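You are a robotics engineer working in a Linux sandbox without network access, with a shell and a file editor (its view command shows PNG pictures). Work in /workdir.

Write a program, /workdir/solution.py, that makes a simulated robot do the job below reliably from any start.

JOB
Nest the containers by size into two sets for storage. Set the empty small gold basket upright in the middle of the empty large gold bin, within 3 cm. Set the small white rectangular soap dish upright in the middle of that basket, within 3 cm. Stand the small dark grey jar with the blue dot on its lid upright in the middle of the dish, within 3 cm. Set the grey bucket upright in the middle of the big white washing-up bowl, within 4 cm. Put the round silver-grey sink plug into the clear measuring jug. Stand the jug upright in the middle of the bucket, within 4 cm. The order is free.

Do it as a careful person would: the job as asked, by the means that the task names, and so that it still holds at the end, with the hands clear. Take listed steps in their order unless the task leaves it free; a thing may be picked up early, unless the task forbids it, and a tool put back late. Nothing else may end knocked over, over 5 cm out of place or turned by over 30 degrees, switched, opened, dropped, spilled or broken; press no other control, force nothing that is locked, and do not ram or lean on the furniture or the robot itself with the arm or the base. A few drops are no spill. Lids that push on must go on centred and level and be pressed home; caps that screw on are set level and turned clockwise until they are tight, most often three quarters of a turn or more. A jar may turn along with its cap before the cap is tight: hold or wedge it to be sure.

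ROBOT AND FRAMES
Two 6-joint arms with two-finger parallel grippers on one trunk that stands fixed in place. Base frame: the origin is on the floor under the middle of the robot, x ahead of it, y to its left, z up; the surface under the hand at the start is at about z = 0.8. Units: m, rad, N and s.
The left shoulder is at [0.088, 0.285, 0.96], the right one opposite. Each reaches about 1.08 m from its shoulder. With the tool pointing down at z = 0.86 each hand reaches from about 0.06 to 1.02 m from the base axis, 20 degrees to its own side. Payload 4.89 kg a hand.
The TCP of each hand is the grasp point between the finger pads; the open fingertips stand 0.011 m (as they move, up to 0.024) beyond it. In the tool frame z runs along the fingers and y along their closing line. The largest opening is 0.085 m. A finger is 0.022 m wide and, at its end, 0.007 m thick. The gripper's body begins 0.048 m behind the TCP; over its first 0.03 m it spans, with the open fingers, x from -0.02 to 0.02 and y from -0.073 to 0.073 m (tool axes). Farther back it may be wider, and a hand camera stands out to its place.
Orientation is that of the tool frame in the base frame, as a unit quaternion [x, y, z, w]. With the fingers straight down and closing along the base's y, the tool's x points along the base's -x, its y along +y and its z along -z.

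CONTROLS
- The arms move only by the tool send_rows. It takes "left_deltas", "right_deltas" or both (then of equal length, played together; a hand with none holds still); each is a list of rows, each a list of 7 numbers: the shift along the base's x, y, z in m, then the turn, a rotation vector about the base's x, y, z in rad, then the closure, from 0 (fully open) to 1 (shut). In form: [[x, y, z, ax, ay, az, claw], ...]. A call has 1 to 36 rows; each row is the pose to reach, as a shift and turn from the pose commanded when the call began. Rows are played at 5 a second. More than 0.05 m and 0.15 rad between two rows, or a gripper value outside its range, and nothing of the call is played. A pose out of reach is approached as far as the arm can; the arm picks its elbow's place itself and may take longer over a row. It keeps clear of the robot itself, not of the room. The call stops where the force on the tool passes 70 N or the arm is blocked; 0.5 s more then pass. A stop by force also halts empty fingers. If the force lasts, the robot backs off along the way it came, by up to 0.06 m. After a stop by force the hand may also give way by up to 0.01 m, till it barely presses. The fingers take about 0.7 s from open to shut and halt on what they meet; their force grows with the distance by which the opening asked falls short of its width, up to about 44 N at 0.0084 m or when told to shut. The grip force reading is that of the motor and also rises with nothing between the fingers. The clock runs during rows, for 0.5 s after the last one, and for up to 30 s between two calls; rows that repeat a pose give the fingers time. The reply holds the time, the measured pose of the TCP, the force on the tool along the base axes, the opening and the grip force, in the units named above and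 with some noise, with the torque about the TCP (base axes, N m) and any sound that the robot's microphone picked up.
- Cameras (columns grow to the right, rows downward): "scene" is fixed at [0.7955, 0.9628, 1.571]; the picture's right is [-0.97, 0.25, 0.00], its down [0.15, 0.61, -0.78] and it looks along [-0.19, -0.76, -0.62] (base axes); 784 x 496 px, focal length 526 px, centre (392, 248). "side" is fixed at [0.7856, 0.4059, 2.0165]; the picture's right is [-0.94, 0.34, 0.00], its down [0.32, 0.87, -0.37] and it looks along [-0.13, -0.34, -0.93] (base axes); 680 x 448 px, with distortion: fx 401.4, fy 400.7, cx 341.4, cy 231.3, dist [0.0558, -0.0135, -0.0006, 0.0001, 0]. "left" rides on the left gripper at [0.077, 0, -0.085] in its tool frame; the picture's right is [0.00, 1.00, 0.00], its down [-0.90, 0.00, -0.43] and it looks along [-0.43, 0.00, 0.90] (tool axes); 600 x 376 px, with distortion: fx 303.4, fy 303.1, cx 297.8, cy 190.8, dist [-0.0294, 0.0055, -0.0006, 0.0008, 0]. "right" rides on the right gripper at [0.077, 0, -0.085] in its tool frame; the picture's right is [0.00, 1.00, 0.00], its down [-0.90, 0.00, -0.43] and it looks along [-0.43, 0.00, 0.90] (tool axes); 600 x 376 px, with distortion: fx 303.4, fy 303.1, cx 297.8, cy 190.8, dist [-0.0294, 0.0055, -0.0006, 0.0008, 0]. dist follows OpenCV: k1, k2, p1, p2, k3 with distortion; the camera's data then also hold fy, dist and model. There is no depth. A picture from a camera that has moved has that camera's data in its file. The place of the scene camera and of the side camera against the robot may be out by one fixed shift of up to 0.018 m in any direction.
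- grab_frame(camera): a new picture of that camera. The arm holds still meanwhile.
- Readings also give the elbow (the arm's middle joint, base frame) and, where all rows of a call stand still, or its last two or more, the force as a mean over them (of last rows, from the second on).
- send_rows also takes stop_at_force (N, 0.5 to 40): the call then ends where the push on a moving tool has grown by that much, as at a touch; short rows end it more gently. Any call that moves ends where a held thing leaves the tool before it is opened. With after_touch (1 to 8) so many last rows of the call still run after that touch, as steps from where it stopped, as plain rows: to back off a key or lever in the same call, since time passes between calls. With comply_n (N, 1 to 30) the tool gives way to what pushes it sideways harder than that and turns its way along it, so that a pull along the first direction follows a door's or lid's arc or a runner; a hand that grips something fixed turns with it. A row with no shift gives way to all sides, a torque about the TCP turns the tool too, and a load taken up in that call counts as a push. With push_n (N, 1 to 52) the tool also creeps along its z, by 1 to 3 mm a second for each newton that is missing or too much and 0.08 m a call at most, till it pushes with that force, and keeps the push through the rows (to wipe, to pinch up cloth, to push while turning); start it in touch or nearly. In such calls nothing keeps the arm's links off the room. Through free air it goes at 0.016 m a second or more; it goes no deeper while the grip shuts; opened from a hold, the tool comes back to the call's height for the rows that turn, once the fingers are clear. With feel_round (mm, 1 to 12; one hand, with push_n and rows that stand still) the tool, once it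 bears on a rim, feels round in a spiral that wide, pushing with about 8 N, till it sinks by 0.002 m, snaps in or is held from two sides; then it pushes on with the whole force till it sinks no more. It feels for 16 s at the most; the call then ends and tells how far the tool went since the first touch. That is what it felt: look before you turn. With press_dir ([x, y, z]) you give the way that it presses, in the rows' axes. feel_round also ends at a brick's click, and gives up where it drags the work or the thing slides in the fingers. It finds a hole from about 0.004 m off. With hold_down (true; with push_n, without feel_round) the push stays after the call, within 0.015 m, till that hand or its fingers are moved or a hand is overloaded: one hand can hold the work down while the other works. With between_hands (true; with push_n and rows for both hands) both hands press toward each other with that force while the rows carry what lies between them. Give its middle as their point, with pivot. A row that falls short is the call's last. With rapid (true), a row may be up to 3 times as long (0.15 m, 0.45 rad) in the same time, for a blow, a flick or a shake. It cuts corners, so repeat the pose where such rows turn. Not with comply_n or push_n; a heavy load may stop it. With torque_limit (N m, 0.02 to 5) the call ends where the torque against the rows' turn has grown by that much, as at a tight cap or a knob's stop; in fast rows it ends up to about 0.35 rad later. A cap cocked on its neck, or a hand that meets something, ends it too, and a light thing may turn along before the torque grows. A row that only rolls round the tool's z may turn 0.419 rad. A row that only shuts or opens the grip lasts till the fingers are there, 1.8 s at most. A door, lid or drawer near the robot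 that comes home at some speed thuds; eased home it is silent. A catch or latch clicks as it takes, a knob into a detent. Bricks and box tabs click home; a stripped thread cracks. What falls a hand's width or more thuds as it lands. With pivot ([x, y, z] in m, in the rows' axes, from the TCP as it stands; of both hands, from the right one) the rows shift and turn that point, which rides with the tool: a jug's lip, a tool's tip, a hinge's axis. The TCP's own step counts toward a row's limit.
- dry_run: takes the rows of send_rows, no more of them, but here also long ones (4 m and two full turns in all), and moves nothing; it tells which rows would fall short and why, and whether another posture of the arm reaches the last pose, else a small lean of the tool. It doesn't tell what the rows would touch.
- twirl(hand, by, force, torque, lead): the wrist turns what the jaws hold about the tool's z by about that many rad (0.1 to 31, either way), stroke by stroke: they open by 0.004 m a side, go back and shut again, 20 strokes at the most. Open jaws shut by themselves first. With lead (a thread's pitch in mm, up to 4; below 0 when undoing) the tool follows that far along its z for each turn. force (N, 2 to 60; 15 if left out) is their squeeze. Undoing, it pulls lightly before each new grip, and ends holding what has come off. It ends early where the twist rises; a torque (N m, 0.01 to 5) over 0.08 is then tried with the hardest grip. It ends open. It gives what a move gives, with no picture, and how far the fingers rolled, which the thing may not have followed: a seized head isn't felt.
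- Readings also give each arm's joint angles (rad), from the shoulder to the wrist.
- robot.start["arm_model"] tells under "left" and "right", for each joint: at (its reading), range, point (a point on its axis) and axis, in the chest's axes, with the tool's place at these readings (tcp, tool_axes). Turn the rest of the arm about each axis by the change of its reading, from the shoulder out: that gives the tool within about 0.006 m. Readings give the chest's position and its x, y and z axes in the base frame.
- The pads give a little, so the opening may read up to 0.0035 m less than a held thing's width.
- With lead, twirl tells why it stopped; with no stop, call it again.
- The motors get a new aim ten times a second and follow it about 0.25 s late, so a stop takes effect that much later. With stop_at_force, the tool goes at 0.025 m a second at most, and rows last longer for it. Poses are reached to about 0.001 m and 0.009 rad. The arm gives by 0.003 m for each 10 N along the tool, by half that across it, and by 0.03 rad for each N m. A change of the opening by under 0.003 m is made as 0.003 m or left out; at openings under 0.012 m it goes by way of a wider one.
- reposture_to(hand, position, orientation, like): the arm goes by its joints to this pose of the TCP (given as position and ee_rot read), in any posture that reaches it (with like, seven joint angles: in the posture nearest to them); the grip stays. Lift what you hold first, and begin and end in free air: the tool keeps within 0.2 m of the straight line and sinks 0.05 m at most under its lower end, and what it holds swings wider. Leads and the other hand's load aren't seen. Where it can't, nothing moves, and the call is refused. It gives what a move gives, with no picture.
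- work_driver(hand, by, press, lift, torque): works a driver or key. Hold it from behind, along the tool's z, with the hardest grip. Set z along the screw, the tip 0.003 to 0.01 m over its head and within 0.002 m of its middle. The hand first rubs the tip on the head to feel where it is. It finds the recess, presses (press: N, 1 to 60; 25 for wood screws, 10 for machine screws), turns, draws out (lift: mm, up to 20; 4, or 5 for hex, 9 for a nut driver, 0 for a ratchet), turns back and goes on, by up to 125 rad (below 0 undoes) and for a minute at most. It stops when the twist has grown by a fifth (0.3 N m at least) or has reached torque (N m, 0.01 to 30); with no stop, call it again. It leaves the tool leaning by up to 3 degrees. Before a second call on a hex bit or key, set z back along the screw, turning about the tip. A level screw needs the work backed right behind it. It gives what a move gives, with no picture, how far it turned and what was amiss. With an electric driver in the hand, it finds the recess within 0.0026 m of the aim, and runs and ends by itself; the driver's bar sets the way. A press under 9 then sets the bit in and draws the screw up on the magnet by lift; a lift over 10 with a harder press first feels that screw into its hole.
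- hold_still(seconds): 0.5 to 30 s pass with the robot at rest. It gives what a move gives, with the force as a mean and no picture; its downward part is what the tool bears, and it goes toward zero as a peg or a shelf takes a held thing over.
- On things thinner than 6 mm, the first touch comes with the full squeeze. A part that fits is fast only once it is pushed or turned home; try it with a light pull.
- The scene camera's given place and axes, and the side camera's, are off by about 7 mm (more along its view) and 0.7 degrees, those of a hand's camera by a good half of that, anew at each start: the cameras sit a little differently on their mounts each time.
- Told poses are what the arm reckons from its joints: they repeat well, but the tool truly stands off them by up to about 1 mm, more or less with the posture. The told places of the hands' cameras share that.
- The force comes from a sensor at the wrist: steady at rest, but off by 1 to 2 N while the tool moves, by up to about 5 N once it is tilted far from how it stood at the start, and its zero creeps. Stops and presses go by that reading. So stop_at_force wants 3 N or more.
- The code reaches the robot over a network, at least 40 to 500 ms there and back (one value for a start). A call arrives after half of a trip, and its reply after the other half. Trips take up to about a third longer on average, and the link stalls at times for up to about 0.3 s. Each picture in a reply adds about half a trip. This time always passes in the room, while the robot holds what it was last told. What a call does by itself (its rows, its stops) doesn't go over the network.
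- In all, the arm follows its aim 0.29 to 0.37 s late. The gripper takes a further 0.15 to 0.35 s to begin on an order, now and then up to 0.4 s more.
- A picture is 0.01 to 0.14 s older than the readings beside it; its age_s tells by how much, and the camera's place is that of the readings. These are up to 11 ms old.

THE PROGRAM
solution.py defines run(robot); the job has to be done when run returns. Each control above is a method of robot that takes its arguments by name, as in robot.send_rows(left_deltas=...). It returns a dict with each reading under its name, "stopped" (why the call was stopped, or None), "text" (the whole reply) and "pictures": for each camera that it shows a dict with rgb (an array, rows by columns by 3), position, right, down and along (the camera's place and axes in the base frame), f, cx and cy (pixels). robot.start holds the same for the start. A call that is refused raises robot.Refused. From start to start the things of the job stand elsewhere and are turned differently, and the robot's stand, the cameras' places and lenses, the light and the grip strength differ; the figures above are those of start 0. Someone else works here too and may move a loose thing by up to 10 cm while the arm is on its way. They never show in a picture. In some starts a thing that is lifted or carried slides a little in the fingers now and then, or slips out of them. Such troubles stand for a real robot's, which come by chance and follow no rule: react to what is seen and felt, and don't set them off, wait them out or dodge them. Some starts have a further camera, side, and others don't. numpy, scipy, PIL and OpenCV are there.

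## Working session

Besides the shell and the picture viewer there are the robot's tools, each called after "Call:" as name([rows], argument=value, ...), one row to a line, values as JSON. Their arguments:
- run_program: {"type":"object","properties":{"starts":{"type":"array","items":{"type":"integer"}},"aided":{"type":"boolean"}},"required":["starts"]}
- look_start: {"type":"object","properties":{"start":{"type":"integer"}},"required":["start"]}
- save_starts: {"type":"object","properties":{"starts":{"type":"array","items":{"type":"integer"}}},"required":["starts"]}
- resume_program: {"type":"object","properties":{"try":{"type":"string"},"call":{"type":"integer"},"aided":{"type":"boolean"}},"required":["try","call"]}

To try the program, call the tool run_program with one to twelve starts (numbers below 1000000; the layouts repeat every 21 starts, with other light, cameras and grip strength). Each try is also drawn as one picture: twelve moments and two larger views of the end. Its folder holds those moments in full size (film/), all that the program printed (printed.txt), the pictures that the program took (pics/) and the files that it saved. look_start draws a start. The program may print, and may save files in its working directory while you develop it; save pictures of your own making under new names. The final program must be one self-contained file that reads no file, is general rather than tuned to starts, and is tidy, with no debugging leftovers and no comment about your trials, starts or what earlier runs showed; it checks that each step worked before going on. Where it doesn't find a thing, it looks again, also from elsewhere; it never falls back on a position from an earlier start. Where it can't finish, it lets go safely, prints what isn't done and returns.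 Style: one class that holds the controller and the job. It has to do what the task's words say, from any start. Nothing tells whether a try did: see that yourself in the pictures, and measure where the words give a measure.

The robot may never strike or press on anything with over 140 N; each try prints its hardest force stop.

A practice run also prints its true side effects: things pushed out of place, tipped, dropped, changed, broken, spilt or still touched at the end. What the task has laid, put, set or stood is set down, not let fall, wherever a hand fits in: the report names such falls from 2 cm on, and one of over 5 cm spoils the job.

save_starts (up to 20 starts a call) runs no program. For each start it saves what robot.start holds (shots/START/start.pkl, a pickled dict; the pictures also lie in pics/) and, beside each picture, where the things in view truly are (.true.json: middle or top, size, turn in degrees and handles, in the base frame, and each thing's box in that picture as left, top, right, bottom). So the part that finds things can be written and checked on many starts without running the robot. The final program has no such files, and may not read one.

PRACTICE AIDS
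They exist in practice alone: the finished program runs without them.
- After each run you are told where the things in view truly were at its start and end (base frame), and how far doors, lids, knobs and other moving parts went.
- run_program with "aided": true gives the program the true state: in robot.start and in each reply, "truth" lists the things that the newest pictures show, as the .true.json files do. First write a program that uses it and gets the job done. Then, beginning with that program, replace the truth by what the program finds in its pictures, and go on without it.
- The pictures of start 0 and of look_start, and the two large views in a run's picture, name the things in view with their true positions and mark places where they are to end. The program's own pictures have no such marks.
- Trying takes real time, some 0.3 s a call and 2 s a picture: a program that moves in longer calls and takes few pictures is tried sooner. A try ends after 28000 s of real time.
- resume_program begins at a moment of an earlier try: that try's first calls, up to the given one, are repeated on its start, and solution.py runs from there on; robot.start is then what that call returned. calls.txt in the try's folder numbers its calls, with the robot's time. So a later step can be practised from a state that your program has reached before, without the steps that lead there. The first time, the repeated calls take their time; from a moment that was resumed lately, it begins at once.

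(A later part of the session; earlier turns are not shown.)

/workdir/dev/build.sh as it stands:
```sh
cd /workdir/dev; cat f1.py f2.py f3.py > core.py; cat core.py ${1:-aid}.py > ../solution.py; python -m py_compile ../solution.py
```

```bash
cd /workdir; sed -n 420,760p solution.py
```

```text
            'axes': view['axes'] @ Rotation.from_rotvec(error[3:]).as_matrix()}


def fine_peak(peak):
    """The top of a peak against the middle of its 3 x 3 cells, and a matrix that weighs it by its sharpness."""
    cross = (peak[0, 2] + peak[2, 0] - peak[0, 0] - peak[2, 2]) / 4
    sharpness, axes = np.linalg.eigh([[2 * peak[1, 1] - peak[0, 1] - peak[2, 1], cross],
                                      [cross, 2 * peak[1, 1] - peak[1, 0] - peak[1, 2]]])
    slope = np.array([peak[2, 1] - peak[0, 1], peak[1, 2] - peak[1, 0]]) / 2
    return axes @ (slope @ axes / np.maximum(sharpness, 0.02)), axes * np.clip(sharpness / 0.2, 0, 1)


def table_matches(views, low, high):
    """Spots of the table seen in two views, each as a row: the views' numbers, both pixels and a weight matrix."""
    cell, half, leeway = 0.0015, 14, 14
    shape = (np.subtract(high, low) / cell).astype(int)
    maps, usable = [], []
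    for view in views:
        homography = plane_to_picture(view, low, cell, TABLE)
        tone = warp(view['tone'], homography, shape)
        maps.append(np.clip(blur(tone, 0.8) - blur(tone, 3), -0.06, 0.06))
        usable.append(cv2.erode(warp(view['free'], homography, shape), np.ones((2 * half + 1,) * 2)) > 0.99)
    matches, far = [], half + leeway
    for second, first in combinations(range(len(views)), 2):
        for i, j in np.argwhere((usable[first] & usable[second])[far:-far:half, far:-far:half]) * half + far:
            fit = cv2.matchTemplate(maps[second][i - far:i + far + 1, j - far:j + far + 1],
                                    maps[first][i - half:i + half + 1, j - half:j + half + 1], cv2.TM_CCOEFF_NORMED)
            a, b = np.unravel_index(fit.argmax(), fit.shape)
            if fit[a, b] >= 0.7 and min(a, b) > 0 and max(a, b) < 2 * leeway:
                top, weights = fine_peak(fit[a - 1:a + 2, b - 1:b + 2].astype(float))
                spot = np.r_[np.array([i, j]) * cell + low, TABLE]
                twin = spot + np.r_[(top + [a, b] - leeway) * cell, 0]
                matches.append(np.r_[first, second, project(views[first], spot), project(views[second], twin),
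                                     weights.ravel()])
    return np.reshape(matches, (-1, 10))


def mount_error(views, low, high):
    """How a hand camera sits off its told place: the error that makes its views of the table agree."""
    matches = table_matches(views, low, high)

    def misfit(error):
        spots = np.zeros((2, len(matches), 3))
        for (number, view), end in product(enumerate(views), (0, 1)):
            rows = matches[:, end] == number
            spots[end, rows] = on_plane(remounted(view, error), matches[rows, 2 + 2 * end:4 + 2 * end], TABLE)
        gaps = np.einsum('ni,nij->nj', (spots[0] - spots[1])[:, :2], matches[:, 6:].reshape(-1, 2, 2))
        return np.r_[gaps.ravel(), 0.05 * error[:3], 0.03 * error[3:]] * 1000

    error = np.zeros(6)
    for scale in 4, 1.5, 0.5:
        error = least_squares(misfit, error, loss='cauchy', f_scale=scale, x_scale=0.001).x
    return error


# Finding things in pictures

def cue_direction(cue, points):
    """What a cue reads along an outline that is there."""
    tangent = np.roll(points, -1, 0) - np.roll(points, 1, 0)
    inward = np.arctan2(tangent[:, 0], -tangent[:, 1])
    return np.ones((len(points), 1)) if cue == 'busy' else unit(inward * (2 if cue == 'line' else 1))


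def match(form, views, poses, foot=TABLE):
    """For each view and each pose: how well the thing's outlines show, and the share of them in view."""
    score, seen = np.zeros((2, len(views), len(poses)))
    total = sum(abs(weight) for _, weight, _, _ in LOOKS[form])
    for cue, weight, height, points in LOOKS[form]:
        placed = np.array([turned(points, yaw) + [x, y] for x, y, yaw in poses])
        expected = np.array([cue_direction(cue, shape) for shape in placed])
        placed = np.dstack([placed, np.full(placed.shape[:2], foot + height)])
        for number, view in enumerate(views):
            pixels = np.clip(project(view, placed), -1e4, 1e4).astype(np.float32)
            found = cv2.remap(view['cues'][cue], pixels, None, cv2.INTER_LINEAR).reshape(expected.shape)
            score[number] += weight * np.sum(found * expected, 2).mean(1)
            seen[number] += abs(weight) / total * cv2.remap(view['free'], pixels, None, cv2.INTER_NEAREST).mean(1)
    return score, seen


def refine(form, views, pose, foot=TABLE):
    """The best match near a pose, and its score."""
    yaws = np.radians(TURNS[form])
    moves = np.array(list(product((0, -1, 1), (0, -1, 1), (0, -1, 1)[:len(yaws)])))
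    step = np.array([0.003, 0.003, yaws[-1] / len(yaws) / 2])
    for _ in range(20):
        poses = pose + moves * step
        if 0.001 < step[0] < 0.002:
            # A nearly round thing shows its yaw only once its middle is known.
            poses = np.r_[poses, pose + np.outer(yaws[1:], [0, 0, 1])]
        score, seen = match(form, views, poses, foot)
        best = score.sum(0).argmax()
        pose = poses[best]
        if best == 0:
            step /= 2
            if step[0] < 0.0003:
                break
    return pose, score[:, best].sum() / max(seen[:, best].sum(), 0.5 * len(views) ** 0.5)


def search(form, views, low, high, foot=TABLE, candidates=4):
    """The best match with its middle in a region, and its score."""
    cell = 0.004
    radius = int(max(np.linalg.norm(points, axis=1).max() for *_, points in LOOKS[form]) / cell) + 2
    shape = (np.subtract(high, low) / cell).astype(int) + 2 * radius + 1
    corner = np.array(low) - (radius + 0.25) * cell
    yaws = np.radians(TURNS[form])
    scores = np.zeros((len(yaws), *(shape - 2 * radius)), np.float32)
    for cue, weight, height, points in LOOKS[form]:
        homographies = [plane_to_picture(view, corner, cell / 2, foot + np.mean(height)) for view in views]
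        field = sum(warp(view['cues'][cue], h, 2 * shape) for view, h in zip(views, homographies))
        cover = sum(warp(view['free'], h, 2 * shape) for view, h in zip(views, homographies))
        field = np.atleast_3d(field) / (cover[..., None] + 0.5)
        field = blur(cv2.resize(field, None, fx=0.5, fy=0.5, interpolation=cv2.INTER_AREA), 0.6)
        for score, yaw in zip(scores, yaws):
            placed = turned(points, yaw)
            expected = cue_direction(cue, placed) * weight / len(placed)
            template = np.zeros((2 * radius + 1, 2 * radius + 1, expected.shape[1]), np.float32)
            np.add.at(template, tuple(np.round(placed / cell).astype(int).T + radius), expected)
            score += cv2.matchTemplate(field, template, cv2.TM_CCORR)
    found = []
    for _ in range(candidates):
        turn, i, j = np.unravel_index(scores.argmax(), scores.shape)
        found.append(refine(form, views, np.r_[np.array([i, j]) * cell + low, yaws[turn]], foot))
        scores[:, max(i - 4, 0):i + 5, max(j - 4, 0):j + 5] = -np.inf
    return max(found, key=lambda entry: entry[1])


def raised_points(views):
    """Points that stand over the table, by a sweep of level planes through the first view."""
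    shape = views[0]['tone'].shape
    grain = [np.clip(blur(view['tone'], 0.9) - blur(view['tone'], 4), -0.12, 0.12) * view['free'] for view in views]

    def likenesses(number, height):
        back = np.linalg.inv(plane_to_picture(views[number], (0, 0), 1, height))
        own = grain[number]
        for view, image in zip(views, grain):
            if image is not own:
                other = warp(image, plane_to_picture(view, (0, 0), 1, height) @ back, shape)
                both, first, second = (cv2.blur(power, (11, 11)) for power in (own * other, own * own, other * other))
                yield both / np.sqrt((first + 0.005 ** 2) * (second + 0.005 ** 2))

    eye = views[0]['position'][2]
    best, level = np.zeros((2, *shape), np.float32)
    for height in eye - 1 / np.linspace(1 / (eye - TABLE + 0.01), 1 / max(eye - TABLE - 0.2, 0.14), 100):
        alike = np.min(list(likenesses(0, height)), 0)
        level[alike > best] = height
        best = np.maximum(best, alike)
    sure = (best > 0.62) & (level > TABLE + 0.025) & (np.abs(level - cv2.medianBlur(level, 5)) < 0.004)
    rows, columns = np.nonzero(cv2.blur(sure.astype(np.float32), (7, 7)) * sure > 0.6)
    points = on_plane(views[0], np.c_[columns, rows], level[rows, columns][:, None])
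    for number, view in enumerate(views):
        # Nothing stands where a view sees through to the table or the floor.
        alike = np.max([image for height in (0, TABLE, TABLE + 0.004) for image in likenesses(number, height)], 0)
        seen_through = cv2.morphologyEx((alike > 0.55).astype(np.uint8), cv2.MORPH_OPEN, np.ones((7, 7)))
        columns, rows = np.clip(project(view, points), 0, np.subtract(shape[::-1], 1)).astype(int).T
        points = points[seen_through[rows, columns] == 0]
    cells, counts = np.unique(np.round(points / 0.008), axis=0, return_counts=True)
    cells = cells[counts * (eye - cells[:, 2] * 0.008) ** 2 > 1] * 0.008
    return cells[cKDTree(cells).query_ball_point(cells, 0.018, return_length=True) > 4]


class Nester:
    """Controls the two arms and does the job."""

    def __init__(self, robot):
        self.robot = robot
        self.reading = robot.start
        self.hand = 'left'                                          # the hand at work
        self.pose = {hand: self.measured(hand) for hand in SIDE}    # as last commanded
        self.opening = dict.fromkeys(SIDE, FULL_OPENING)
        self.mount = {}                                             # error of each hand camera's told place
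        self.things = {}                                            # poses
        self.form = {kind: kind for kind in THINGS}                 # standing or toppled
        self.origin = {}                                            # where each thing was first taken from
        self.fresh = set()                                          # things seen since the last touch
        self.clutter = []                                           # points on other things
        self.tries = dict.fromkeys(STEPS, 0)

    # Moving

    def measured(self, hand):
        turn = Rotation.from_quat(self.reading[hand + '_ee_rot']) * FINGERS_DOWN.inv()
        yaw, roll, pitch = turn.as_euler('ZXY')
        return np.r_[self.reading[hand + '_position'], yaw, -pitch, roll]

    def play(self, poses, **options):
        """Sends the hand through the poses. Tells whether it came to the last one."""
        hand = self.hand
        for first in range(0, len(poses), ROWS_PER_CALL):
            part, start = np.array(poses[first:first + ROWS_PER_CALL]), self.pose[hand]
            turns = (orientation(part) * orientation(start).inv()).as_rotvec()
            rows = np.c_[part[:, :3] - start[:3], turns, np.full(len(part), 1 - self.opening[hand] / FULL_OPENING)]
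            try:
                self.reading = self.robot.send_rows(**{hand + '_deltas': rows.tolist()}, **options)
            except self.robot.Refused:
                return False
            now, goal = self.measured(hand), part[-1]
            miss = np.linalg.norm(now[:3] - goal[:3]) + 0.1 * (orientation(now) * orientation(goal).inv()).magnitude()
            if self.reading['stopped'] or miss > 0.012:
                self.pose[hand] = now
                return False
            self.pose[hand] = goal
        return True

    def move(self, *goals, step=0.042, **options):
        """Moves in straight lines with a soft start and end, turning the way that the wrist allows."""
        hand = self.hand
        corners = np.array([self.pose[hand], *(within_reach(hand, goal) for goal in goals)])
        corners[:, 3] = wrist_turn(hand, corners)
        way = np.concatenate([corners[:1]] + [np.linspace(a, b, 41)[1:] for a, b in zip(corners, corners[1:])])
        way[:, 3] += arm_heading(hand, way)
        way[1:] = [within_reach(hand, pose) for pose in way[1:]]
        change = np.diff(way, axis=0)
        lengths = np.maximum(np.linalg.norm(change[:, :3], axis=1), 0.34 * np.linalg.norm(change[:, 3:], axis=1))
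        along = np.r_[0, np.cumsum(lengths / step + 1e-9)]
        count = int(np.ceil(along[-1])) + 2
        pace = np.minimum(np.minimum(np.arange(count) + 1, count - np.arange(count)), 3)
        marks = np.cumsum(pace) / pace.sum() * along[-1]
        return self.play(np.stack([np.interp(marks, along, column) for column in way.T], 1), **options)

    def travel(self, goal):
        """Takes the empty hand to a pose, over whatever stands on the way."""
        now = self.pose[self.hand]
        height = max(self.highest(now, goal, 0.15) + 0.08, TABLE + 0.24)
        return self.move(at_height(now, max(height, now[2])), at_height(goal, max(height, goal[2])), goal)

    def set_opening(self, opening):
        self.opening[self.hand] = opening
        self.play([self.pose[self.hand]] * 2)

    def park(self):
        self.travel(np.array([0.44, 0.47 * SIDE[self.hand], 1.25, 0, 0, 0]))

    def use(self, hand):
        if hand != self.hand:
            self.park()
            self.hand = hand

    # What is known of the table

    def encloses(self, container, kind):
        order = list(THINGS)
        if not THINGS[container].floor or order.index(container) <= order.index(kind):
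            return False
        rim, taper, _ = THINGS[container].walls[0]
        return depth_inside(rim * taper, self.things[container], self.things[kind][None]).item() > 0

    def containers(self, kind):
        """All that the thing stands in, from the inside out."""
        return [other for other in THINGS if other in self.things and self.encloses(other, kind)]

    def load(self, kind):
        """The thing and all that stands in it."""
        return [other for other in self.things if other == kind or self.encloses(kind, other)]

    def stack(self, kind):
        return self.load(kind) + self.containers(kind)

    def foot(self, kind):
        return TABLE + sum(THINGS[other].floor for other in self.containers(kind))

    def upright(self, kind):
        return self.form[kind] == kind

    def in_place(self, kind):
        container = self.things[STEPS[kind].into]
        offset = turned(self.things[kind][:2] - container[:2], -container[2])
        return self.upright(kind) and np.linalg.norm(offset / STEPS[kind].within) < 1

    def obstacles(self, leave_out=()):
        walls = [surface(kind, pose, self.foot(kind)) for kind, pose in self.things.items() if kind not in leave_out]
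        return np.concatenate([np.zeros((0, 3)), *map(with_columns, self.clutter), *walls])

    def highest(self, start, end, radius, leave_out=()):
        """The top of whatever stands within a radius of a way."""
        points, way = self.obstacles(leave_out), end[:2] - start[:2]
        share = np.clip((points[:, :2] - start[:2]) @ way / (way @ way + 1e-9), 0, 1)
        near = np.linalg.norm(points[:, :2] - start[:2] - np.outer(share, way), axis=1) < radius
        return points[near, 2].max(initial=TABLE)

    def shift(self, kind, pose, load):
        """Takes a thing to stand at a new pose, and its load to have come along."""
        before = self.things[kind]
        for other in load:
            x, y, yaw = self.things[other] - before
            self.things[other] = pose + np.r_[turned([x, y], pose[2] - before[2]), yaw]

    def follow(self, kind, found):
        """Tells whether a thing was found away from its known place; if so, takes it and its load to be there."""
        moved = np.linalg.norm(found[:2] - self.things[kind][:2]) > 0.014
        if moved:
            self.shift(kind, np.r_[found[:2], self.things[kind][2]], self.load(kind))
        return moved

    # Looking

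    def snap(self, hand):
        picture = self.robot.grab_frame(camera=hand)['pictures'][hand]
        view = make_view(picture, self.measured(hand), max(self.reading[hand + '_width'], 0))
        return remounted(view, self.mount.get(hand, np.zeros(6)))

    def aim(self, target, height, slant, yaw=None):
        """Points the camera at a target from a height and a slant, or from the nearest place in reach."""
        hand = self.hand
        camera = np.r_[target[:2] + np.multiply(slant, height - target[2]), height]
        wish = wrist_turn(hand, self.pose[hand] if yaw is None else np.r_[camera, yaw])
        for _ in range(40):
            sight = (target - camera) / np.linalg.norm(target - camera)
            for turn in sorted(np.r_[wish, np.arange(-2.8, 2.81, 0.2)], key=lambda angle: abs(angle - wish)):
                heading = turn + arm_heading(hand, camera)
                ahead, left, up = turned(sight, -heading)
                pose = np.array([0, 0, 0, heading, np.arcsin(ahead) - SIGHT_LEAN, np.arctan2(left, -up)])
                pose[:3] = camera - orientation(pose).apply(CAMERA_ON_TOOL)
                if min(arm_margins(hand, pose)) > 0.01:
                    self.travel(pose)
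                    return
            camera[:2] += 0.05 * ([0.55, 0.3 * SIDE[hand]] - camera[:2])

    def survey(self, kinds, shift=(0, 0)):
        """Looks the whole table over for these things. The first time, it also calibrates the cameras."""
        views = []
        for hand, stops in SURVEY.items():
            self.use(hand)
            own = []
            for spot, height, slant, yaw in stops:
                self.aim(np.r_[np.add(spot, shift), TABLE], height, slant, yaw)
                own.append(self.snap(hand))
            if hand not in self.mount:
                self.mount[hand] = mount_error(own, *WORK_AREA)
                own = [remounted(view, self.mount[hand]) for view in own]
            views += own
        for kind in kinds:
            pose, score = max((search(form, views, *WORK_AREA) for form in forms(kind)), key=lambda entry: entry[1])
            if score > 0.45:
                self.things[kind] = pose

    def find(self, kind, form, views, least):
        """The pose of a thing at or near its last place, if the views show it with the least score. Else None."""
        pose, foot = self.things[kind], self.foot(kind)
        lowest = foot + min(np.min(height) for _, _, height, _ in LOOKS[form])
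```

```bash
cd /workdir; sed -n 760,1070p solution.py
```

```text
        lowest = foot + min(np.min(height) for _, _, height, _ in LOOKS[form])
        opaque = [surface(other, self.things[other], TABLE) for other in ('bowl', 'bucket')
                  if other in self.things and other != kind and not self.encloses(other, kind)]
        views = [hidden_by(view, [walls[walls[:, 2] > lowest] for walls in opaque], 3) for view in views]
        found, score = refine(form, views, pose, foot)
        if score < 0.8:
            other, better = search(form, views, pose[:2] - 0.13, pose[:2] + 0.13, foot, 3)
            if better > max(score, least) + 0.15:
                found, score = other, better
        # A thing that was moved between the pictures is missing from the last one.
        last, seen = match(form, views[-1:], [found], foot)
        return found if score > least and last.item() >= 0.45 * score * seen.item() else None

    def locate(self, kind, views, least):
        """Brings the known pose of a thing up to date. Tells whether the views show it."""
        foot = self.foot(kind)
        for form in forms(kind):
            found = self.find(kind, form, views, least)
            if found is not None:
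                self.follow(kind, found)
                self.things[kind], self.form[kind] = found, form
                if self.foot(kind) != foot:
                    self.things[kind] = refine(form, views, found, self.foot(kind))[0]
                return True
        return False

    def views_of(self, kind, bearing):
        """Views of a thing from above and from two sides; the bearing turns those round it."""
        thing = THINGS[kind]
        self.use(thing.hand)
        target = np.r_[self.things[kind][:2], TABLE + thing.walls[0][2] / 2]
        eye = max(THINGS[other].eye for other in self.stack(kind))
        x, y = [0.55, 0.25 * SIDE[self.hand]] - target[:2]
        views = []
        for slant in (0, 0), *(thing.slant * unit(np.arctan2(y, x) + bearing + np.array([0.9, -0.9]))):
            self.aim(target, eye, slant)
            views.append(self.snap(self.hand))
        return views

    def in_sight(self, kind, views):
        return kind in self.things and match(kind, views, [self.things[kind]], self.foot(kind))[1].mean() > 0.4

    def note_clutter(self, views):
        """Keeps, of the last two looks, the raised points that belong to none of the job's things."""
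        self.clutter = self.clutter[-1:] + [raised_points(views)]
        for kind, pose in self.things.items():
            margin = 0.02 if self.upright(kind) else 0.035
            for rim, _, _ in THINGS[kind].walls:
                self.clutter = [points[depth_inside(rim, pose, points) < -margin] for points in self.clutter]

    def look(self, kind):
        """Finds a thing afresh, with what is round it; if need be from other sides or all over the table."""
        known = self.things.get(kind)
        for attempt in range(4):
            anywhere = attempt >= 2
            if anywhere:
                self.survey([kind], unit(2.0 * attempt) * 0.06)
            if kind not in self.things:
                continue
            views, seen = self.views_of(kind, 2.7 * attempt), set()
            for other in reversed(THINGS):
                least = 0.75 if other != kind else 0.65 if anywhere else 0.5
                if (other == kind or self.in_sight(other, views)) and self.locate(other, views, least):
                    seen.add(other)
            if kind in seen:
                self.fresh |= seen & set(self.stack(kind))
                self.note_clutter(views)
                return True
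        if known is not None:
            self.things[kind] = known
        return False

    def still_there(self, kind, hand):
        """Checks in one picture that a thing, or if it is hidden its container, has not been moved."""
        view = self.snap(hand)
        for thing in kind, *self.containers(kind):
            found = self.find(thing, thing, [view], 0.4)
            if found is not None:
                return not self.follow(thing, found)
        return False

    @contextmanager
    def watched(self, kind):
        """Yields the hand that is to watch a container: the idle one, if the load would hide it from the other."""
        working = self.hand
        if not THINGS[kind].watch:
            yield working
            return
        self.hand = idle = 'left' if working == 'right' else 'right'
        self.aim(np.r_[self.things[kind][:2], TABLE + 0.1], 1.42, THINGS[kind].watch)
        self.hand = working
        yield idle
        self.hand = idle
        self.park()
        self.hand = working

    # Planning

    def hand_pose(self, kind, grasp):
        x, y, yaw = self.things[kind]
        return np.r_[turned(grasp[:3], yaw) + [x, y, self.foot(kind)], grasp[3] + yaw, grasp[4:]]

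    def strain(self, pose, opening, obstacles):
        """A cost for a pose near the arm's limits or near obstacles; endless out of reach."""
        outward, inward, turn, swing = arm_margins(self.hand, pose)
        if min(outward - 0.004, inward, turn) < 0:
            return np.inf
        joints = wrist_joints(self.hand, pose)
        wrist_room = min(cdist(joints, obstacles).min(initial=1), joints[:, 2].min() - TABLE - 0.06) - 0.06
        crowding = 1 - np.clip(wrist_room, 0, clearance(pose, opening, obstacles)) / AMPLE_ROOM
        stretch = 20 * max(0.025 - outward, 0) + max(0.2 - turn, 0) + max(-swing, 0)
        return stretch + 2 * crowding ** 2 + 8 * crowding ** 12

    def berths(self, kind, grasp):
        """Poses for the hand to set the thing down from in its container, each with a cost."""
        step = STEPS[kind]
        container = THINGS[step.into]
        x, y, yaw = self.things[step.into]
        floor = self.foot(step.into) + container.floor
        for heading, aside in product(yaw + np.radians(step.yaws), step.aside):
            if kind == 'plug':
                # The knuckles do not fit into the jug; they come deepest along its spout.
                pose = np.r_[[x, y] - 0.004 * unit(yaw), floor + 0.08, heading, 0, 0]
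            else:
                grip = grasp[:2] * (1 - aside / max(np.linalg.norm(grasp[:2]), 0.01))
                pose = np.r_[turned(grip, heading - grasp[3]) + [x, y], floor + grasp[2], heading, grasp[4:]]
            spare_at_rim = arm_margins(self.hand, at_height(pose, pose[2] + container.walls[0][2]))[0]
            yield 20 * max(-spare_at_rim - 0.01, 0) + 60 * (aside - step.aside[0]), pose

    def footings(self, grasp, obstacles):
        """Poses that put the toppled jar back where it stood: on its foot, or else laid handy for the next grasp."""
        spot, lean = self.origin['jar'], grasp[4]
        for heading in np.radians(ANY_YAW):
            if abs(lean) > 0.4:
                yield 0, np.r_[spot, TABLE + 0.035 + grasp[0], heading, lean - np.sign(lean) * np.pi / 2, 0]
            else:
                following = np.r_[spot, TABLE + grasp[2], heading - grasp[3] + np.pi, 0.6, 0]
                yield self.strain(following, FULL_OPENING, obstacles), np.r_[following[:3], heading, lean, 0]

    def landing(self, kind, grasp):
        """The best pose for the hand to set the thing down from, with its cost."""
        obstacles = self.obstacles(self.load(kind) + (['jug'] if kind == 'plug' else []))
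        turn, options = wrist_turn(self.hand, self.hand_pose(kind, grasp)), []
        for cost, pose in self.berths(kind, grasp) if self.upright(kind) else self.footings(grasp, obstacles):
            cost += 0.08 * abs(wrist_turn(self.hand, pose) - turn)
            options.append((cost + self.strain(pose, STEPS[kind].to_release, obstacles), pose))
        return min(options, key=lambda option: option[0])

    def choose_grasp(self, kind, tried):
        """The best grasp for both ends of the way, or None. It shuns the hand poses tried, each by its penalty."""
        obstacles, options = self.obstacles([kind]), []
        alike = [0.015, 0.015, 0.015, 0.5, 0.1, 0.1]
        for cost, grasp in grasps(self.form[kind]):
            pose = self.hand_pose(kind, grasp)
            cost += self.strain(pose, STEPS[kind].to_take, obstacles) + 0.02 * abs(wrist_turn(self.hand, pose))
            cost += sum(penalty for other, penalty in tried if np.all(np.abs(wrap(pose - other)) < alike))
            options.append((cost, grasp))
        best_cost, best = np.inf, None
        for cost, grasp in sorted(options, key=lambda option: option[0]):
            if cost >= best_cost:
                break
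            cost += self.landing(kind, grasp)[0]
            if cost < best_cost:
                best_cost, best = cost, grasp
        return best

    # Handling

    def holds(self, kind):
        least, most = STEPS[kind].widths
        return least < self.reading[self.hand + '_width'] < most

    def let_go(self, opening):
        self.set_opening(opening)
        self.move(backed_off(self.pose[self.hand]), step=0.015)

    def release(self, kind):
        if kind == 'plug':
            # Open fingers would wedge in the jug's mouth: they lift off its rim, and come out narrowed.
            self.move(self.pose[self.hand] + [0, 0, 0.003, 0, 0, 0])
            self.set_opening(STEPS[kind].to_release)
            self.let_go(0.014)
        else:
            self.let_go(STEPS[kind].to_release)

    def take(self, kind, grasp):
        """Shuts the fingers on the thing. Tells whether they hold it as planned."""
        opening, pose = STEPS[kind].to_take, self.hand_pose(kind, grasp)
        self.set_opening(opening)
        if not self.travel(backed_off(pose)) or self.upright(kind) and not self.still_there(kind, self.hand):
            return False
        if self.move(pose, step=0.005, stop_at_force=5):
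            self.set_opening(0)
            # From so near, the camera makes out neither the jar nor the bucket.
            if self.holds(kind) and (kind in ('jar', 'bucket') or self.still_there(kind, self.hand)):
                return True
        self.let_go(opening)
        return False

    def sidestep(self, kind):
        """Draws the held thing out from under whatever overhangs it."""
        pose, points = self.things[kind], self.obstacles(self.stack(kind))
        points = points[(points[:, 2] > TABLE + 0.05) & (np.linalg.norm(points[:, :2] - pose[:2], axis=1) < 0.2)]
        depths = np.max([depth_inside(rim, pose, points) for rim, _, _ in THINGS[kind].walls], 0) + 0.006
        if depths.max(initial=0) > 0:
            away = np.average(pose[:2] - points[:, :2], 0, np.maximum(depths, 0))
            away *= (depths.max() + 0.01) / np.linalg.norm(away)
            self.move(self.pose[self.hand] + np.r_[away, 0.015, 0, 0, 0], step=0.005, stop_at_force=12)

    def bring(self, kind, grasp, goal, load, extra):
        """Carries the thing over whatever is on the way to above the goal. Tells whether it got there."""
        now = self.pose[self.hand]
        middles = [pose[:2] - turned(grasp[:2], pose[3] - grasp[3]) for pose in (now, goal)]
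        radius = max(np.linalg.norm(rim, axis=1).max() for rim, _, _ in THINGS[kind].walls)
        # A wide thing held by its rim may droop.
        room = AMPLE_ROOM + 0.3 * radius + extra
        height = max(self.highest(*middles, radius + 0.03, load), TABLE + 0.12) + room + grasp[2]
        roll = grasp[5] - STEPS[kind].sag * np.sign(turned(grasp[:2], -grasp[3])[1])
        start, end = (np.r_[pose[:2], height, pose[3:5], roll] for pose in (now, goal))
        stages = (at_height(start, min(now[2] + 0.03, height)), 0.008), (start, 0.02), (end, 0.024)
        return all(self.move(pose, step=step) and self.holds(kind) for pose, step in stages)

    def lower(self, kind, goal):
        """Lowers the thing till it stands. Tells whether that is at about the goal's height."""
        if not self.move(at_height(goal, goal[2] + 0.06), step=0.005, stop_at_force=4):
            return False
        for _ in range(2):
            touched = not self.move(at_height(goal, goal[2] - 0.012), step=0.003, stop_at_force=STEPS[kind].touch)
            if not touched or not self.holds(kind):
                return False
            if self.pose[self.hand][2] < goal[2] + 0.015:
                break
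        return self.pose[self.hand][2] < goal[2] + 0.04

    def deliver(self, kind, grasp, load, watcher):
        """Stands the held thing in its container, or the toppled jar on the table. Tells whether that went well."""
        for attempt in range(3):
            cost, goal = self.landing(kind, grasp)
            if cost == np.inf or not self.holds(kind):
                break
            if (self.bring(kind, grasp, goal, load, 0.015 * attempt)
                    and (not self.upright(kind) or self.still_there(STEPS[kind].into, watcher))
                    and self.lower(kind, goal)):
                return True
        return False

    def put_back(self, kind, grasp, load, home):
        """Returns the thing, if it is still held, to where it was taken; failing that, lowers it till it is borne."""
        for _ in range(3):
            if not self.holds(kind) or self.bring(kind, grasp, home, load, 0.03) and self.lower(kind, home):
                return
        self.move(at_height(self.pose[self.hand], home[2]), step=0.003, stop_at_force=STEPS[kind].touch)

    def transfer(self, kind, grasp):
        """One try at taking a thing to its container. Tells whether the hand got hold of it."""
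        load = self.load(kind)
        self.fresh.clear()
        with self.watched(STEPS[kind].into) as watcher:
            if not self.take(kind, grasp):
                return False
            self.sidestep(kind)
            home = at_height(self.pose[self.hand], self.hand_pose(kind, grasp)[2])
            if not self.deliver(kind, grasp, load, watcher):
                self.put_back(kind, grasp, load, home)
            pose = self.pose[self.hand]
            yaw = pose[3] - grasp[3]
            self.shift(kind, np.r_[pose[:2] - turned(grasp[:2], yaw), yaw], load)
            self.release(kind)
        return True

    # The job

    def nest(self, kind):
        """Puts one thing into its container, unless it is there. Tells whether it was last seen in its place."""
        tried = []
        while all(thing in self.fresh or self.look(thing) for thing in (STEPS[kind].into, kind)):
            if self.in_place(kind):
                return True
            self.use(THINGS[kind].hand)
            self.origin.setdefault(kind, self.things[kind][:2])
            grasp = self.choose_grasp(kind, tried) if self.tries[kind] < MOST_TRIES else None
            if grasp is None:
                break
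            self.tries[kind] += 1
            pose = self.hand_pose(kind, grasp)
            tried.append((pose, 0.3 if self.transfer(kind, grasp) else 6))
        return False

    def run(self):
        """Goes through the steps till a whole round finds nothing more to do."""
        self.survey(THINGS)
        while True:
            before = dict(self.tries)
            undone = [kind for kind in STEPS if not self.nest(kind)]
            if self.tries == before:
                break
        self.park()
        for kind in undone:
            print(f'Not done: the {kind} is not in its place in the {STEPS[kind].into}.')


def run(robot):
    Nester(robot).run()
```

```bash
cd /workdir; for s in 101 100 107 109 110; do echo "== $s"; awk '{c=substr($4,1,1); if(c=="s")c="."; else if (c=="g") c="P"; printf "%s", c} END{print ""}' runs/019_start$s/calls.txt; tail -1 runs/019_start$s/calls.txt; ls runs/019_start$s/pics | wc -l; done; ls runs/019_start110/pics | head -100 | tr '\n' ' '
```

```text
== 101
..P.P.P.P.P..P.P.P.P.P.P.P.P.P.P.P..P..P...P.....P.P.P.P.P.P..P.....P.....P.P.P..P.P.P.P.P.P...P..P...P.......P.P.P.P.P.P.P.P.P...P.....P......P.P.P.P.P.P..P..P...P......P.P.P..P.P.P.P.P.P...P..P....P.......P.P.P..P.P.P.P.P.P.
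226 543.4 s send_rows
168
== 100
..P.P.P.P.P..P.P.P.P.P.P.P.P.P.P.P..P....P.P.P.P.P.P..P..P...P.....P.P.P.P.P.P..P.....P.....P.P.P..P.P.P.P.P.P..P..P...P.......P.P.P.P.P.P.P.P.P...P.....P......P.P.P.P.P.P..P..P...P......P.P.P..P.P.P.P.P.P...P..P....P......P.P.P..P.P.P.P.P.P.
242 582.9 s send_rows
182
== 107
..P.P.P.P.P..P.P.P.P.P.P.P.P.P.P.P..P..P...P.....P.P.P.P.P.P..P.......P.P.P.P.P.P..P.....P.....P.P.P..P.P.P.P.P.P...P..P...P.......P.P.P.P.P.P.P.P.P...P.....P......P.P.P.P.P.P..P..P...P......P.P.P..P.P.P.P.P.P...P..P....P.......P.P.P..P.P.P.P.P.P.P.P.P.
253 654.8 s send_rows
188
== 109
..P.P.P.P.P..P.P.P.P.P.P.P.P.P.P.P..P.....P.P.P.P.P.P..P..P....P.....P.P.P.P.P.P..P.....P.....P.P.P..P.P.P.P.P.P..P..P...P.......P.P.P.P.P.P..P.P.P...P.....P......P.P.P.P.P.P..P..P...P......P.P.P..P.P.P.P.P.P...P..P....P.......P.P.P..P.P.P.P.P.P.
246 634.8 s send_rows
182
== 110
..P.P.P.P.P..P.P.P.P.P.P.P.P.P.P.P..P..P...P.....P.P.P.P.P.P..P.....P......P.P.P..P.P.P.P.P.P..P..P.......P.P.P.P.P.P..P..P.......P.P.P.P.P.P..P..P...P.......P.P.P.P.P.P..P.P.P...P.....P......P.P.P.P.P.P..P..P...P......P.P.P..P.P.P.P.P.P...P..P....P........P.P.P..P.P.P.P.P.P.
276 659.2 s send_rows
200
000_left.json 000_left.png 000_right.json 000_right.png 000_scene.json 000_scene.png 000_side.json 000_side.png 004_right.json 004_right.png 006_right.json 006_right.png 009_right.json 009_right.png 011_right.json 011_right.png 014_right.json 014_right.png 018_left.json 018_left.png 021_left.json 021_left.png 023_left.json 023_left.png 026_left.json 026_left.png 028_left.json 028_left.png 031_left.json 031_left.png 033_left.json 033_left.png 035_left.json 035_left.png 038_left.json 038_left.png 040_left.json 040_left.png 042_left.json 042_left.png 046_left.json 046_left.png 050_left.json 050_left.png 055_left.json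 055_left.png 063_left.json 063_left.png 065_left.json 065_left.png 068_left.json 068_left.png 070_left.json 070_left.png 073_left.json 073_left.png 075_left.json 075_left.png 079_left.json 079_left.png 087_left.json 087_left.png 095_left.json 095_left.png 097_left.json 097_left.png 100_left.json 100_left.png 103_right.json 103_right.png 106_right.json 106_right.png 108_right.json 108_right.png 110_right.json 110_right.png 113_right.json 113_right.png 115_right.json 115_right.png 119_right.json 119_right.png 122_right.json 122_right.png 131_right.json 131_right.png 133_right.json 133_right.png 136_right.json 136_right.png 138_right.json 138_right.png 140_right.json 140_right.png 142_right.json 142_right.png 146_right.json 146_right.png 149_right.json 149_right.png 
```

View /workdir/runs/019_start110/film.png

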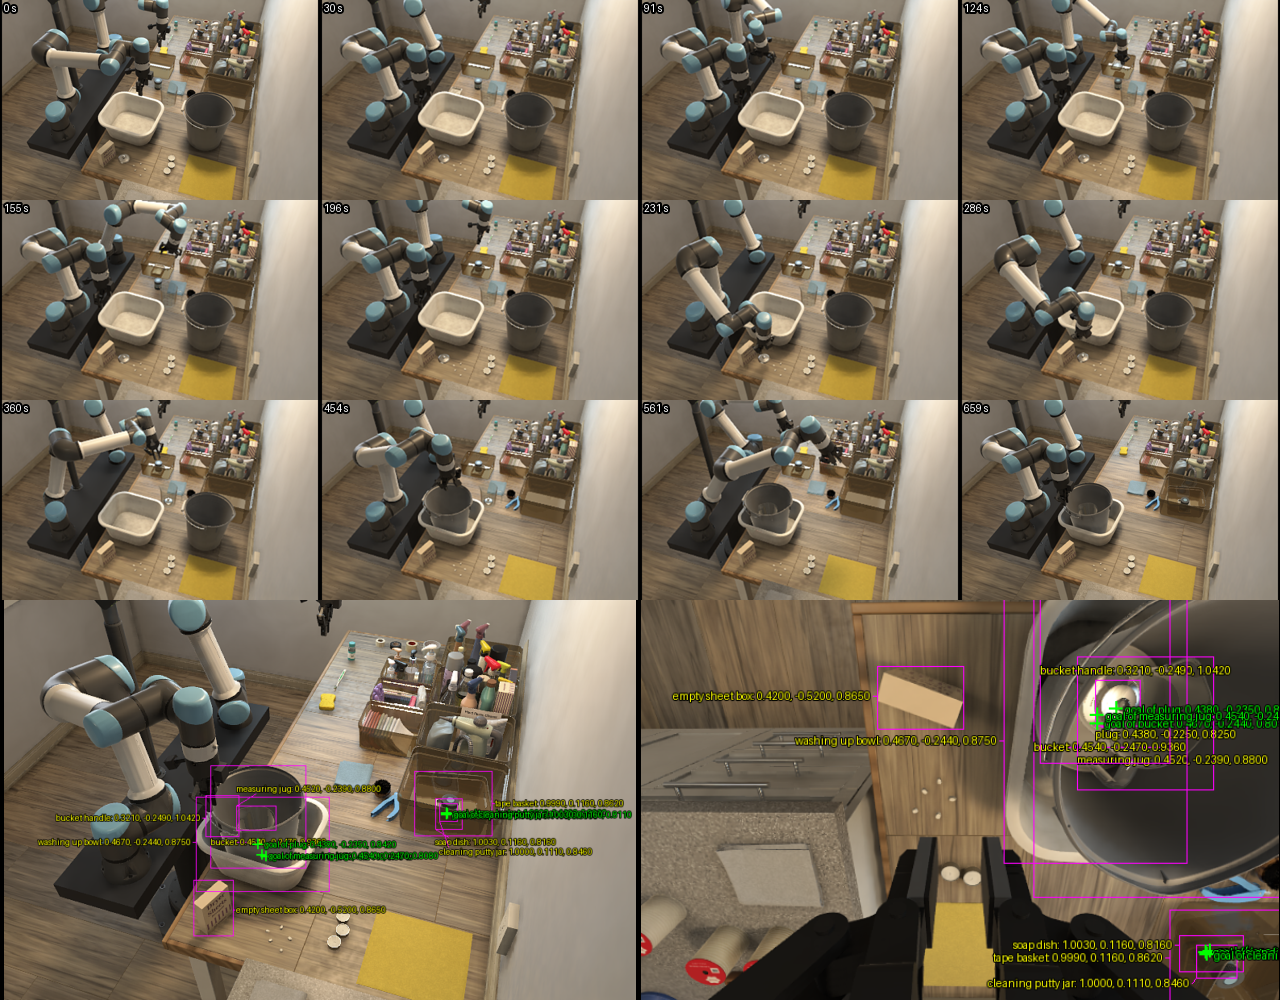

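```bash
cd /workdir; mkdir -p /tmp/v; cat > /tmp/v/sheet.py <<'E'
import sys,glob,cv2,numpy as np,re
run,lo,hi,out=sys.argv[1],int(sys.argv[2]),int(sys.argv[3]),sys.argv[4]
fs=[f for f in sorted(glob.glob(f'runs/{run}/pics/*.png')) if lo<=int(f.split('/')[-1][:3])<=hi]
ims=[]
for f in fs:
    im=cv2.resize(cv2.imread(f),(390,244)); cv2.putText(im,f.split('/')[-1][:-4],(4,18),0,0.6,(0,255,255),2); ims.append(im)
while len(ims)%4: ims.append(np.zeros_like(ims[0]))
cv2.imwrite(out,np.vstack([np.hstack(ims[i:i+4]) for i in range(0,len(ims),4)]))
print(len(fs))
E
python3 /tmp/v/sheet.py 019_start110 115 185 /tmp/v/a110.png; ls runs/019_start110/pics/*.png | xargs -n1 basename | sed -n 36,70p | tr '\n' ' '; sed -n 92,160p runs/019_start110/calls.txt | awk '{printf "%s:%s:%s ", $1,$2,substr($4,1,1)}'
```

```text
20
106_right.png 108_right.png 110_right.png 113_right.png 115_right.png 119_right.png 122_right.png 131_right.png 133_right.png 136_right.png 138_right.png 140_right.png 142_right.png 146_right.png 149_right.png 158_right.png 160_right.png 162_right.png 165_right.png 167_right.png 169_right.png 172_right.png 176_right.png 180_right.png 189_right.png 191_right.png 194_right.png 196_right.png 198_right.png 200_right.png 204_right.png 206_right.png 208_right.png 212_right.png 219_left.png 92:221.6:s 93:221.7:g 94:226.7:s 95:231.1:s 96:231.2:g 97:235.7:s 98:237.5:s 99:237.6:g 100:239.8:s 101:242.0:s 102:243.4:s 103:245.2:s 104:246.7:s 105:249.1:s 106:253.0:s 107:253.1:g 108:255.0:s 109:255.1:g 110:257.2:s 111:257.3:g 112:262.3:s 113:262.4:g 114:264.6:s 115:264.7:g 116:266.8:s 117:267.0:g 118:271.4:s 119:274.0:s 120:274.1:g 121:278.6:s 122:280.4:s 123:280.6:g 124:282.7:s 125:285.1:s 126:286.5:s 127:288.3:s 128:289.8:s 129:292.2:s 130:296.4:s 131:296.5:g 132:298.4:s 133:298.6:g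 134:300.6:s 135:300.7:g 136:306.0:s 137:306.1:g 138:308.1:s 139:308.2:g 140:310.3:s 141:310.4:g 142:314.6:s 143:317.2:s 144:317.4:g 145:321.9:s 146:323.5:s 147:323.6:g 148:325.7:s 149:328.5:s 150:335.9:s 151:336.0:g 152:340.6:s 153:345.9:s 154:347.3:s 155:348.9:s 156:350.8:s 157:353.2:s 158:355.9:s 159:356.0:g 160:358.0:s 
```

View /tmp/v/a110.png

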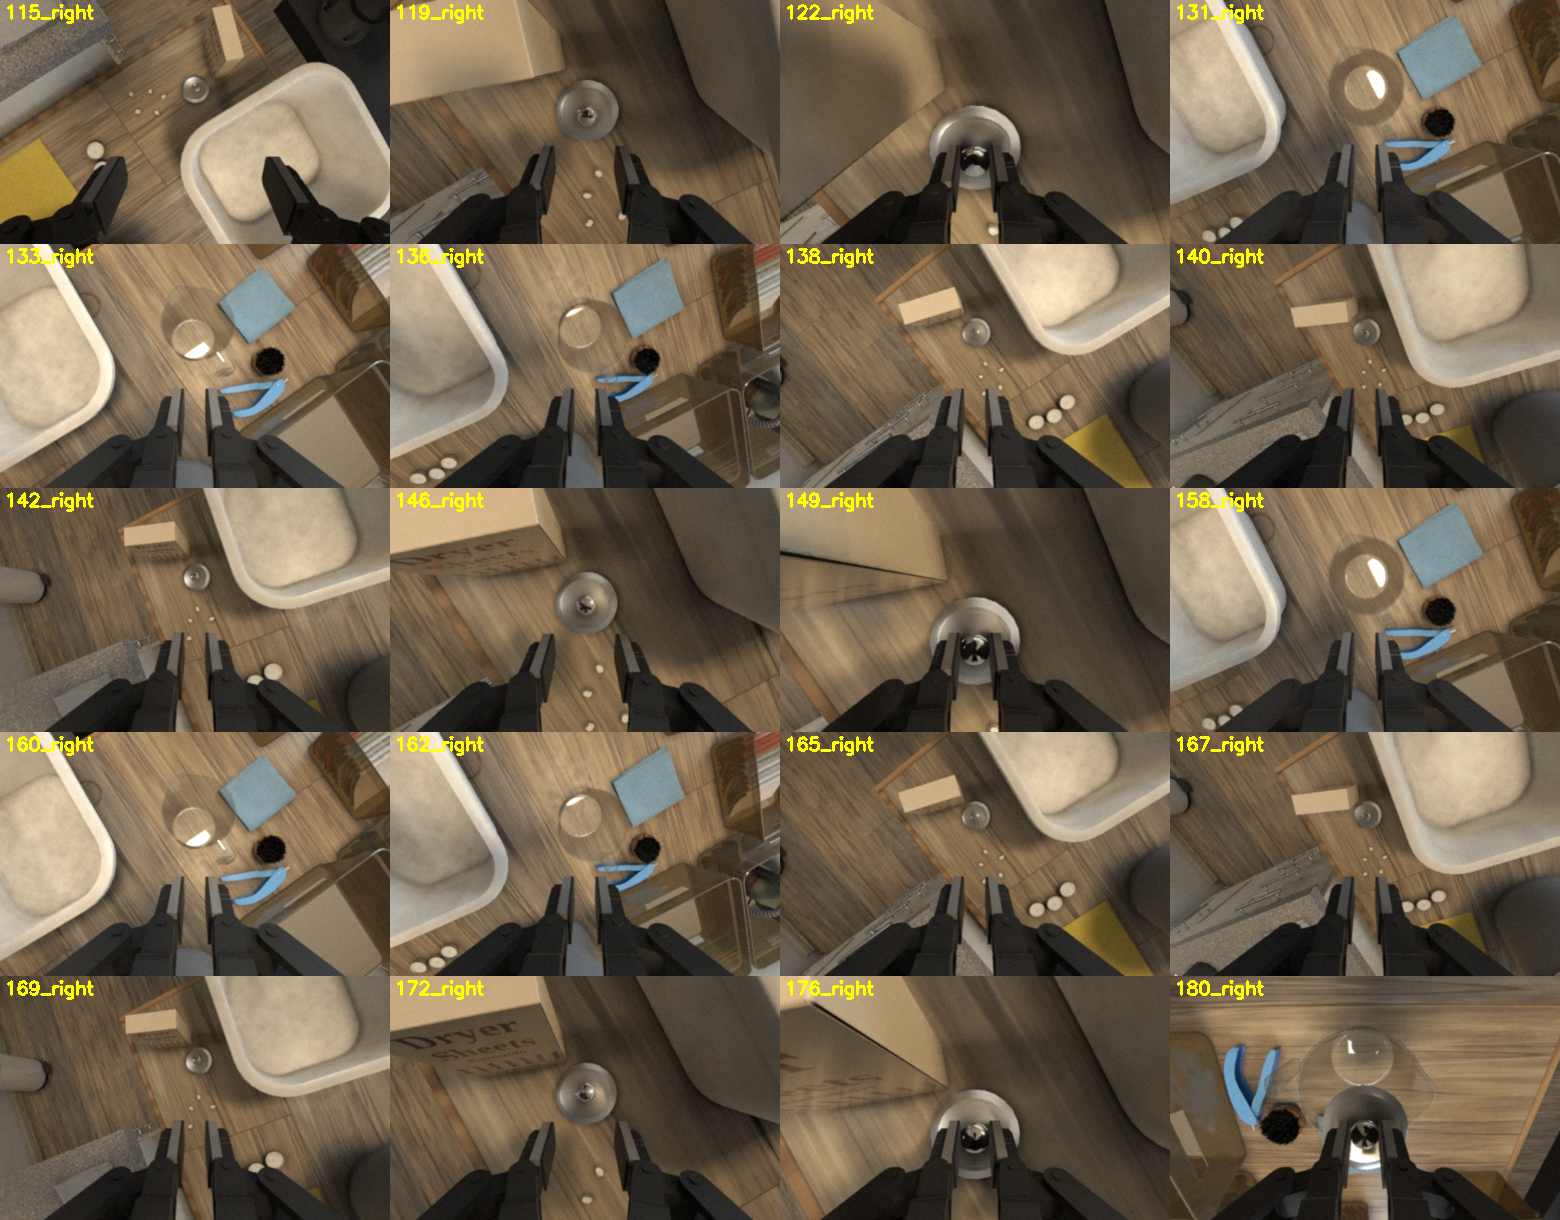

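```bash
cd /workdir; python3 /tmp/v/sheet.py 019_start100 31 78 /tmp/v/a100.png; python3 /tmp/v/sheet.py 019_start109 31 80 /tmp/v/a109.png; python3 /tmp/v/sheet.py 019_start107 62 112 /tmp/v/a107.png; for s in 100 109; do echo; echo $s;  sed -n 33,64p runs/019_start$s/calls.txt | awk '{printf "%s:%s:%s ", $1,$2,substr($4,1,1)}'; done; echo; echo 107; sed -n 58,98p runs/019_start107/calls.txt | awk '{printf "%s:%s:%s ", $1,$2,substr($4,1,1)}'; cat build.sh; ls dev
```

```text
16
15
15

100
33:94.5:s 34:94.5:g 35:100.2:s 36:102.7:s 37:102.7:g 38:106.9:s 39:108.0:s 40:110.2:s 41:114.0:s 42:114.0:g 43:115.6:s 44:115.7:g 45:117.7:s 46:117.8:g 47:123.6:s 48:123.7:g 49:125.5:s 50:125.5:g 51:127.5:s 52:127.6:g 53:131.4:s 54:134.1:s 55:134.2:g 56:138.7:s 57:140.3:s 58:140.4:g 59:142.6:s 60:145.4:s 61:150.3:s 62:150.4:g 63:158.0:s 64:163.4:s 
109
33:98.7:s 34:98.9:g 35:103.9:s 36:106.8:s 37:106.9:g 38:111.7:s 39:113.6:s 40:115.4:s 41:117.9:s 42:121.6:s 43:121.8:g 44:123.9:s 45:124.1:g 46:126.3:s 47:126.5:g 48:132.3:s 49:132.5:g 50:134.6:s 51:134.8:g 52:137.0:s 53:137.2:g 54:141.7:s 55:144.6:s 56:144.8:g 57:149.5:s 58:151.6:s 59:151.8:g 60:154.2:s 61:156.2:s 62:159.1:s 63:164.0:s 64:164.1:g 
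107
58:153.0:g 59:155.3:s 60:155.5:g 61:161.7:s 62:165.8:s 63:166.0:g 64:170.7:s 65:173.1:s 66:175.4:s 67:177.2:s 68:179.6:s 69:182.1:s 70:184.8:s 71:184.9:g 72:187.2:s 73:187.4:g 74:189.7:s 75:189.9:g 76:193.7:s 77:193.9:g 78:196.0:s 79:196.2:g 80:198.5:s 81:198.8:g 82:204.8:s 83:208.3:s 84:208.5:g 85:213.1:s 86:215.6:s 87:217.8:s 88:220.4:s 89:223.7:s 90:223.9:g 91:229.6:s 92:235.0:s 93:236.6:s 94:239.1:s 95:241.5:s 96:241.8:g 97:243.9:s 98:244.1:g R0.pkl
R1.pkl
aid.py
base.py
build.sh
cal.pkl
cal2.pkl
calib.py
collect.py
common.py
core.py
core_017.py
core_old.py
ctl.py
data.py
e1.py
e2.py
e3.py
e4.py
e5.py
e6.py
e7.py
e8.py
e9.py
ev.py
f1.py
f2.py
f3.py
final_a.py
geo.py
lib.py
meas.py
mont.py
old
rep.sh
s0cal.pkl
t1.py
t10.py
t11.py
t2.py
t3.py
t4.py
t5.py
t6.py
t7.py
t8.py
t8s.py
t9.py
tail.py
tc.py
tp.py
tp2.py
tp3.py
x1.py
x1.tail
x2.py
x2.tailcat: build.sh: No such file or directory
```

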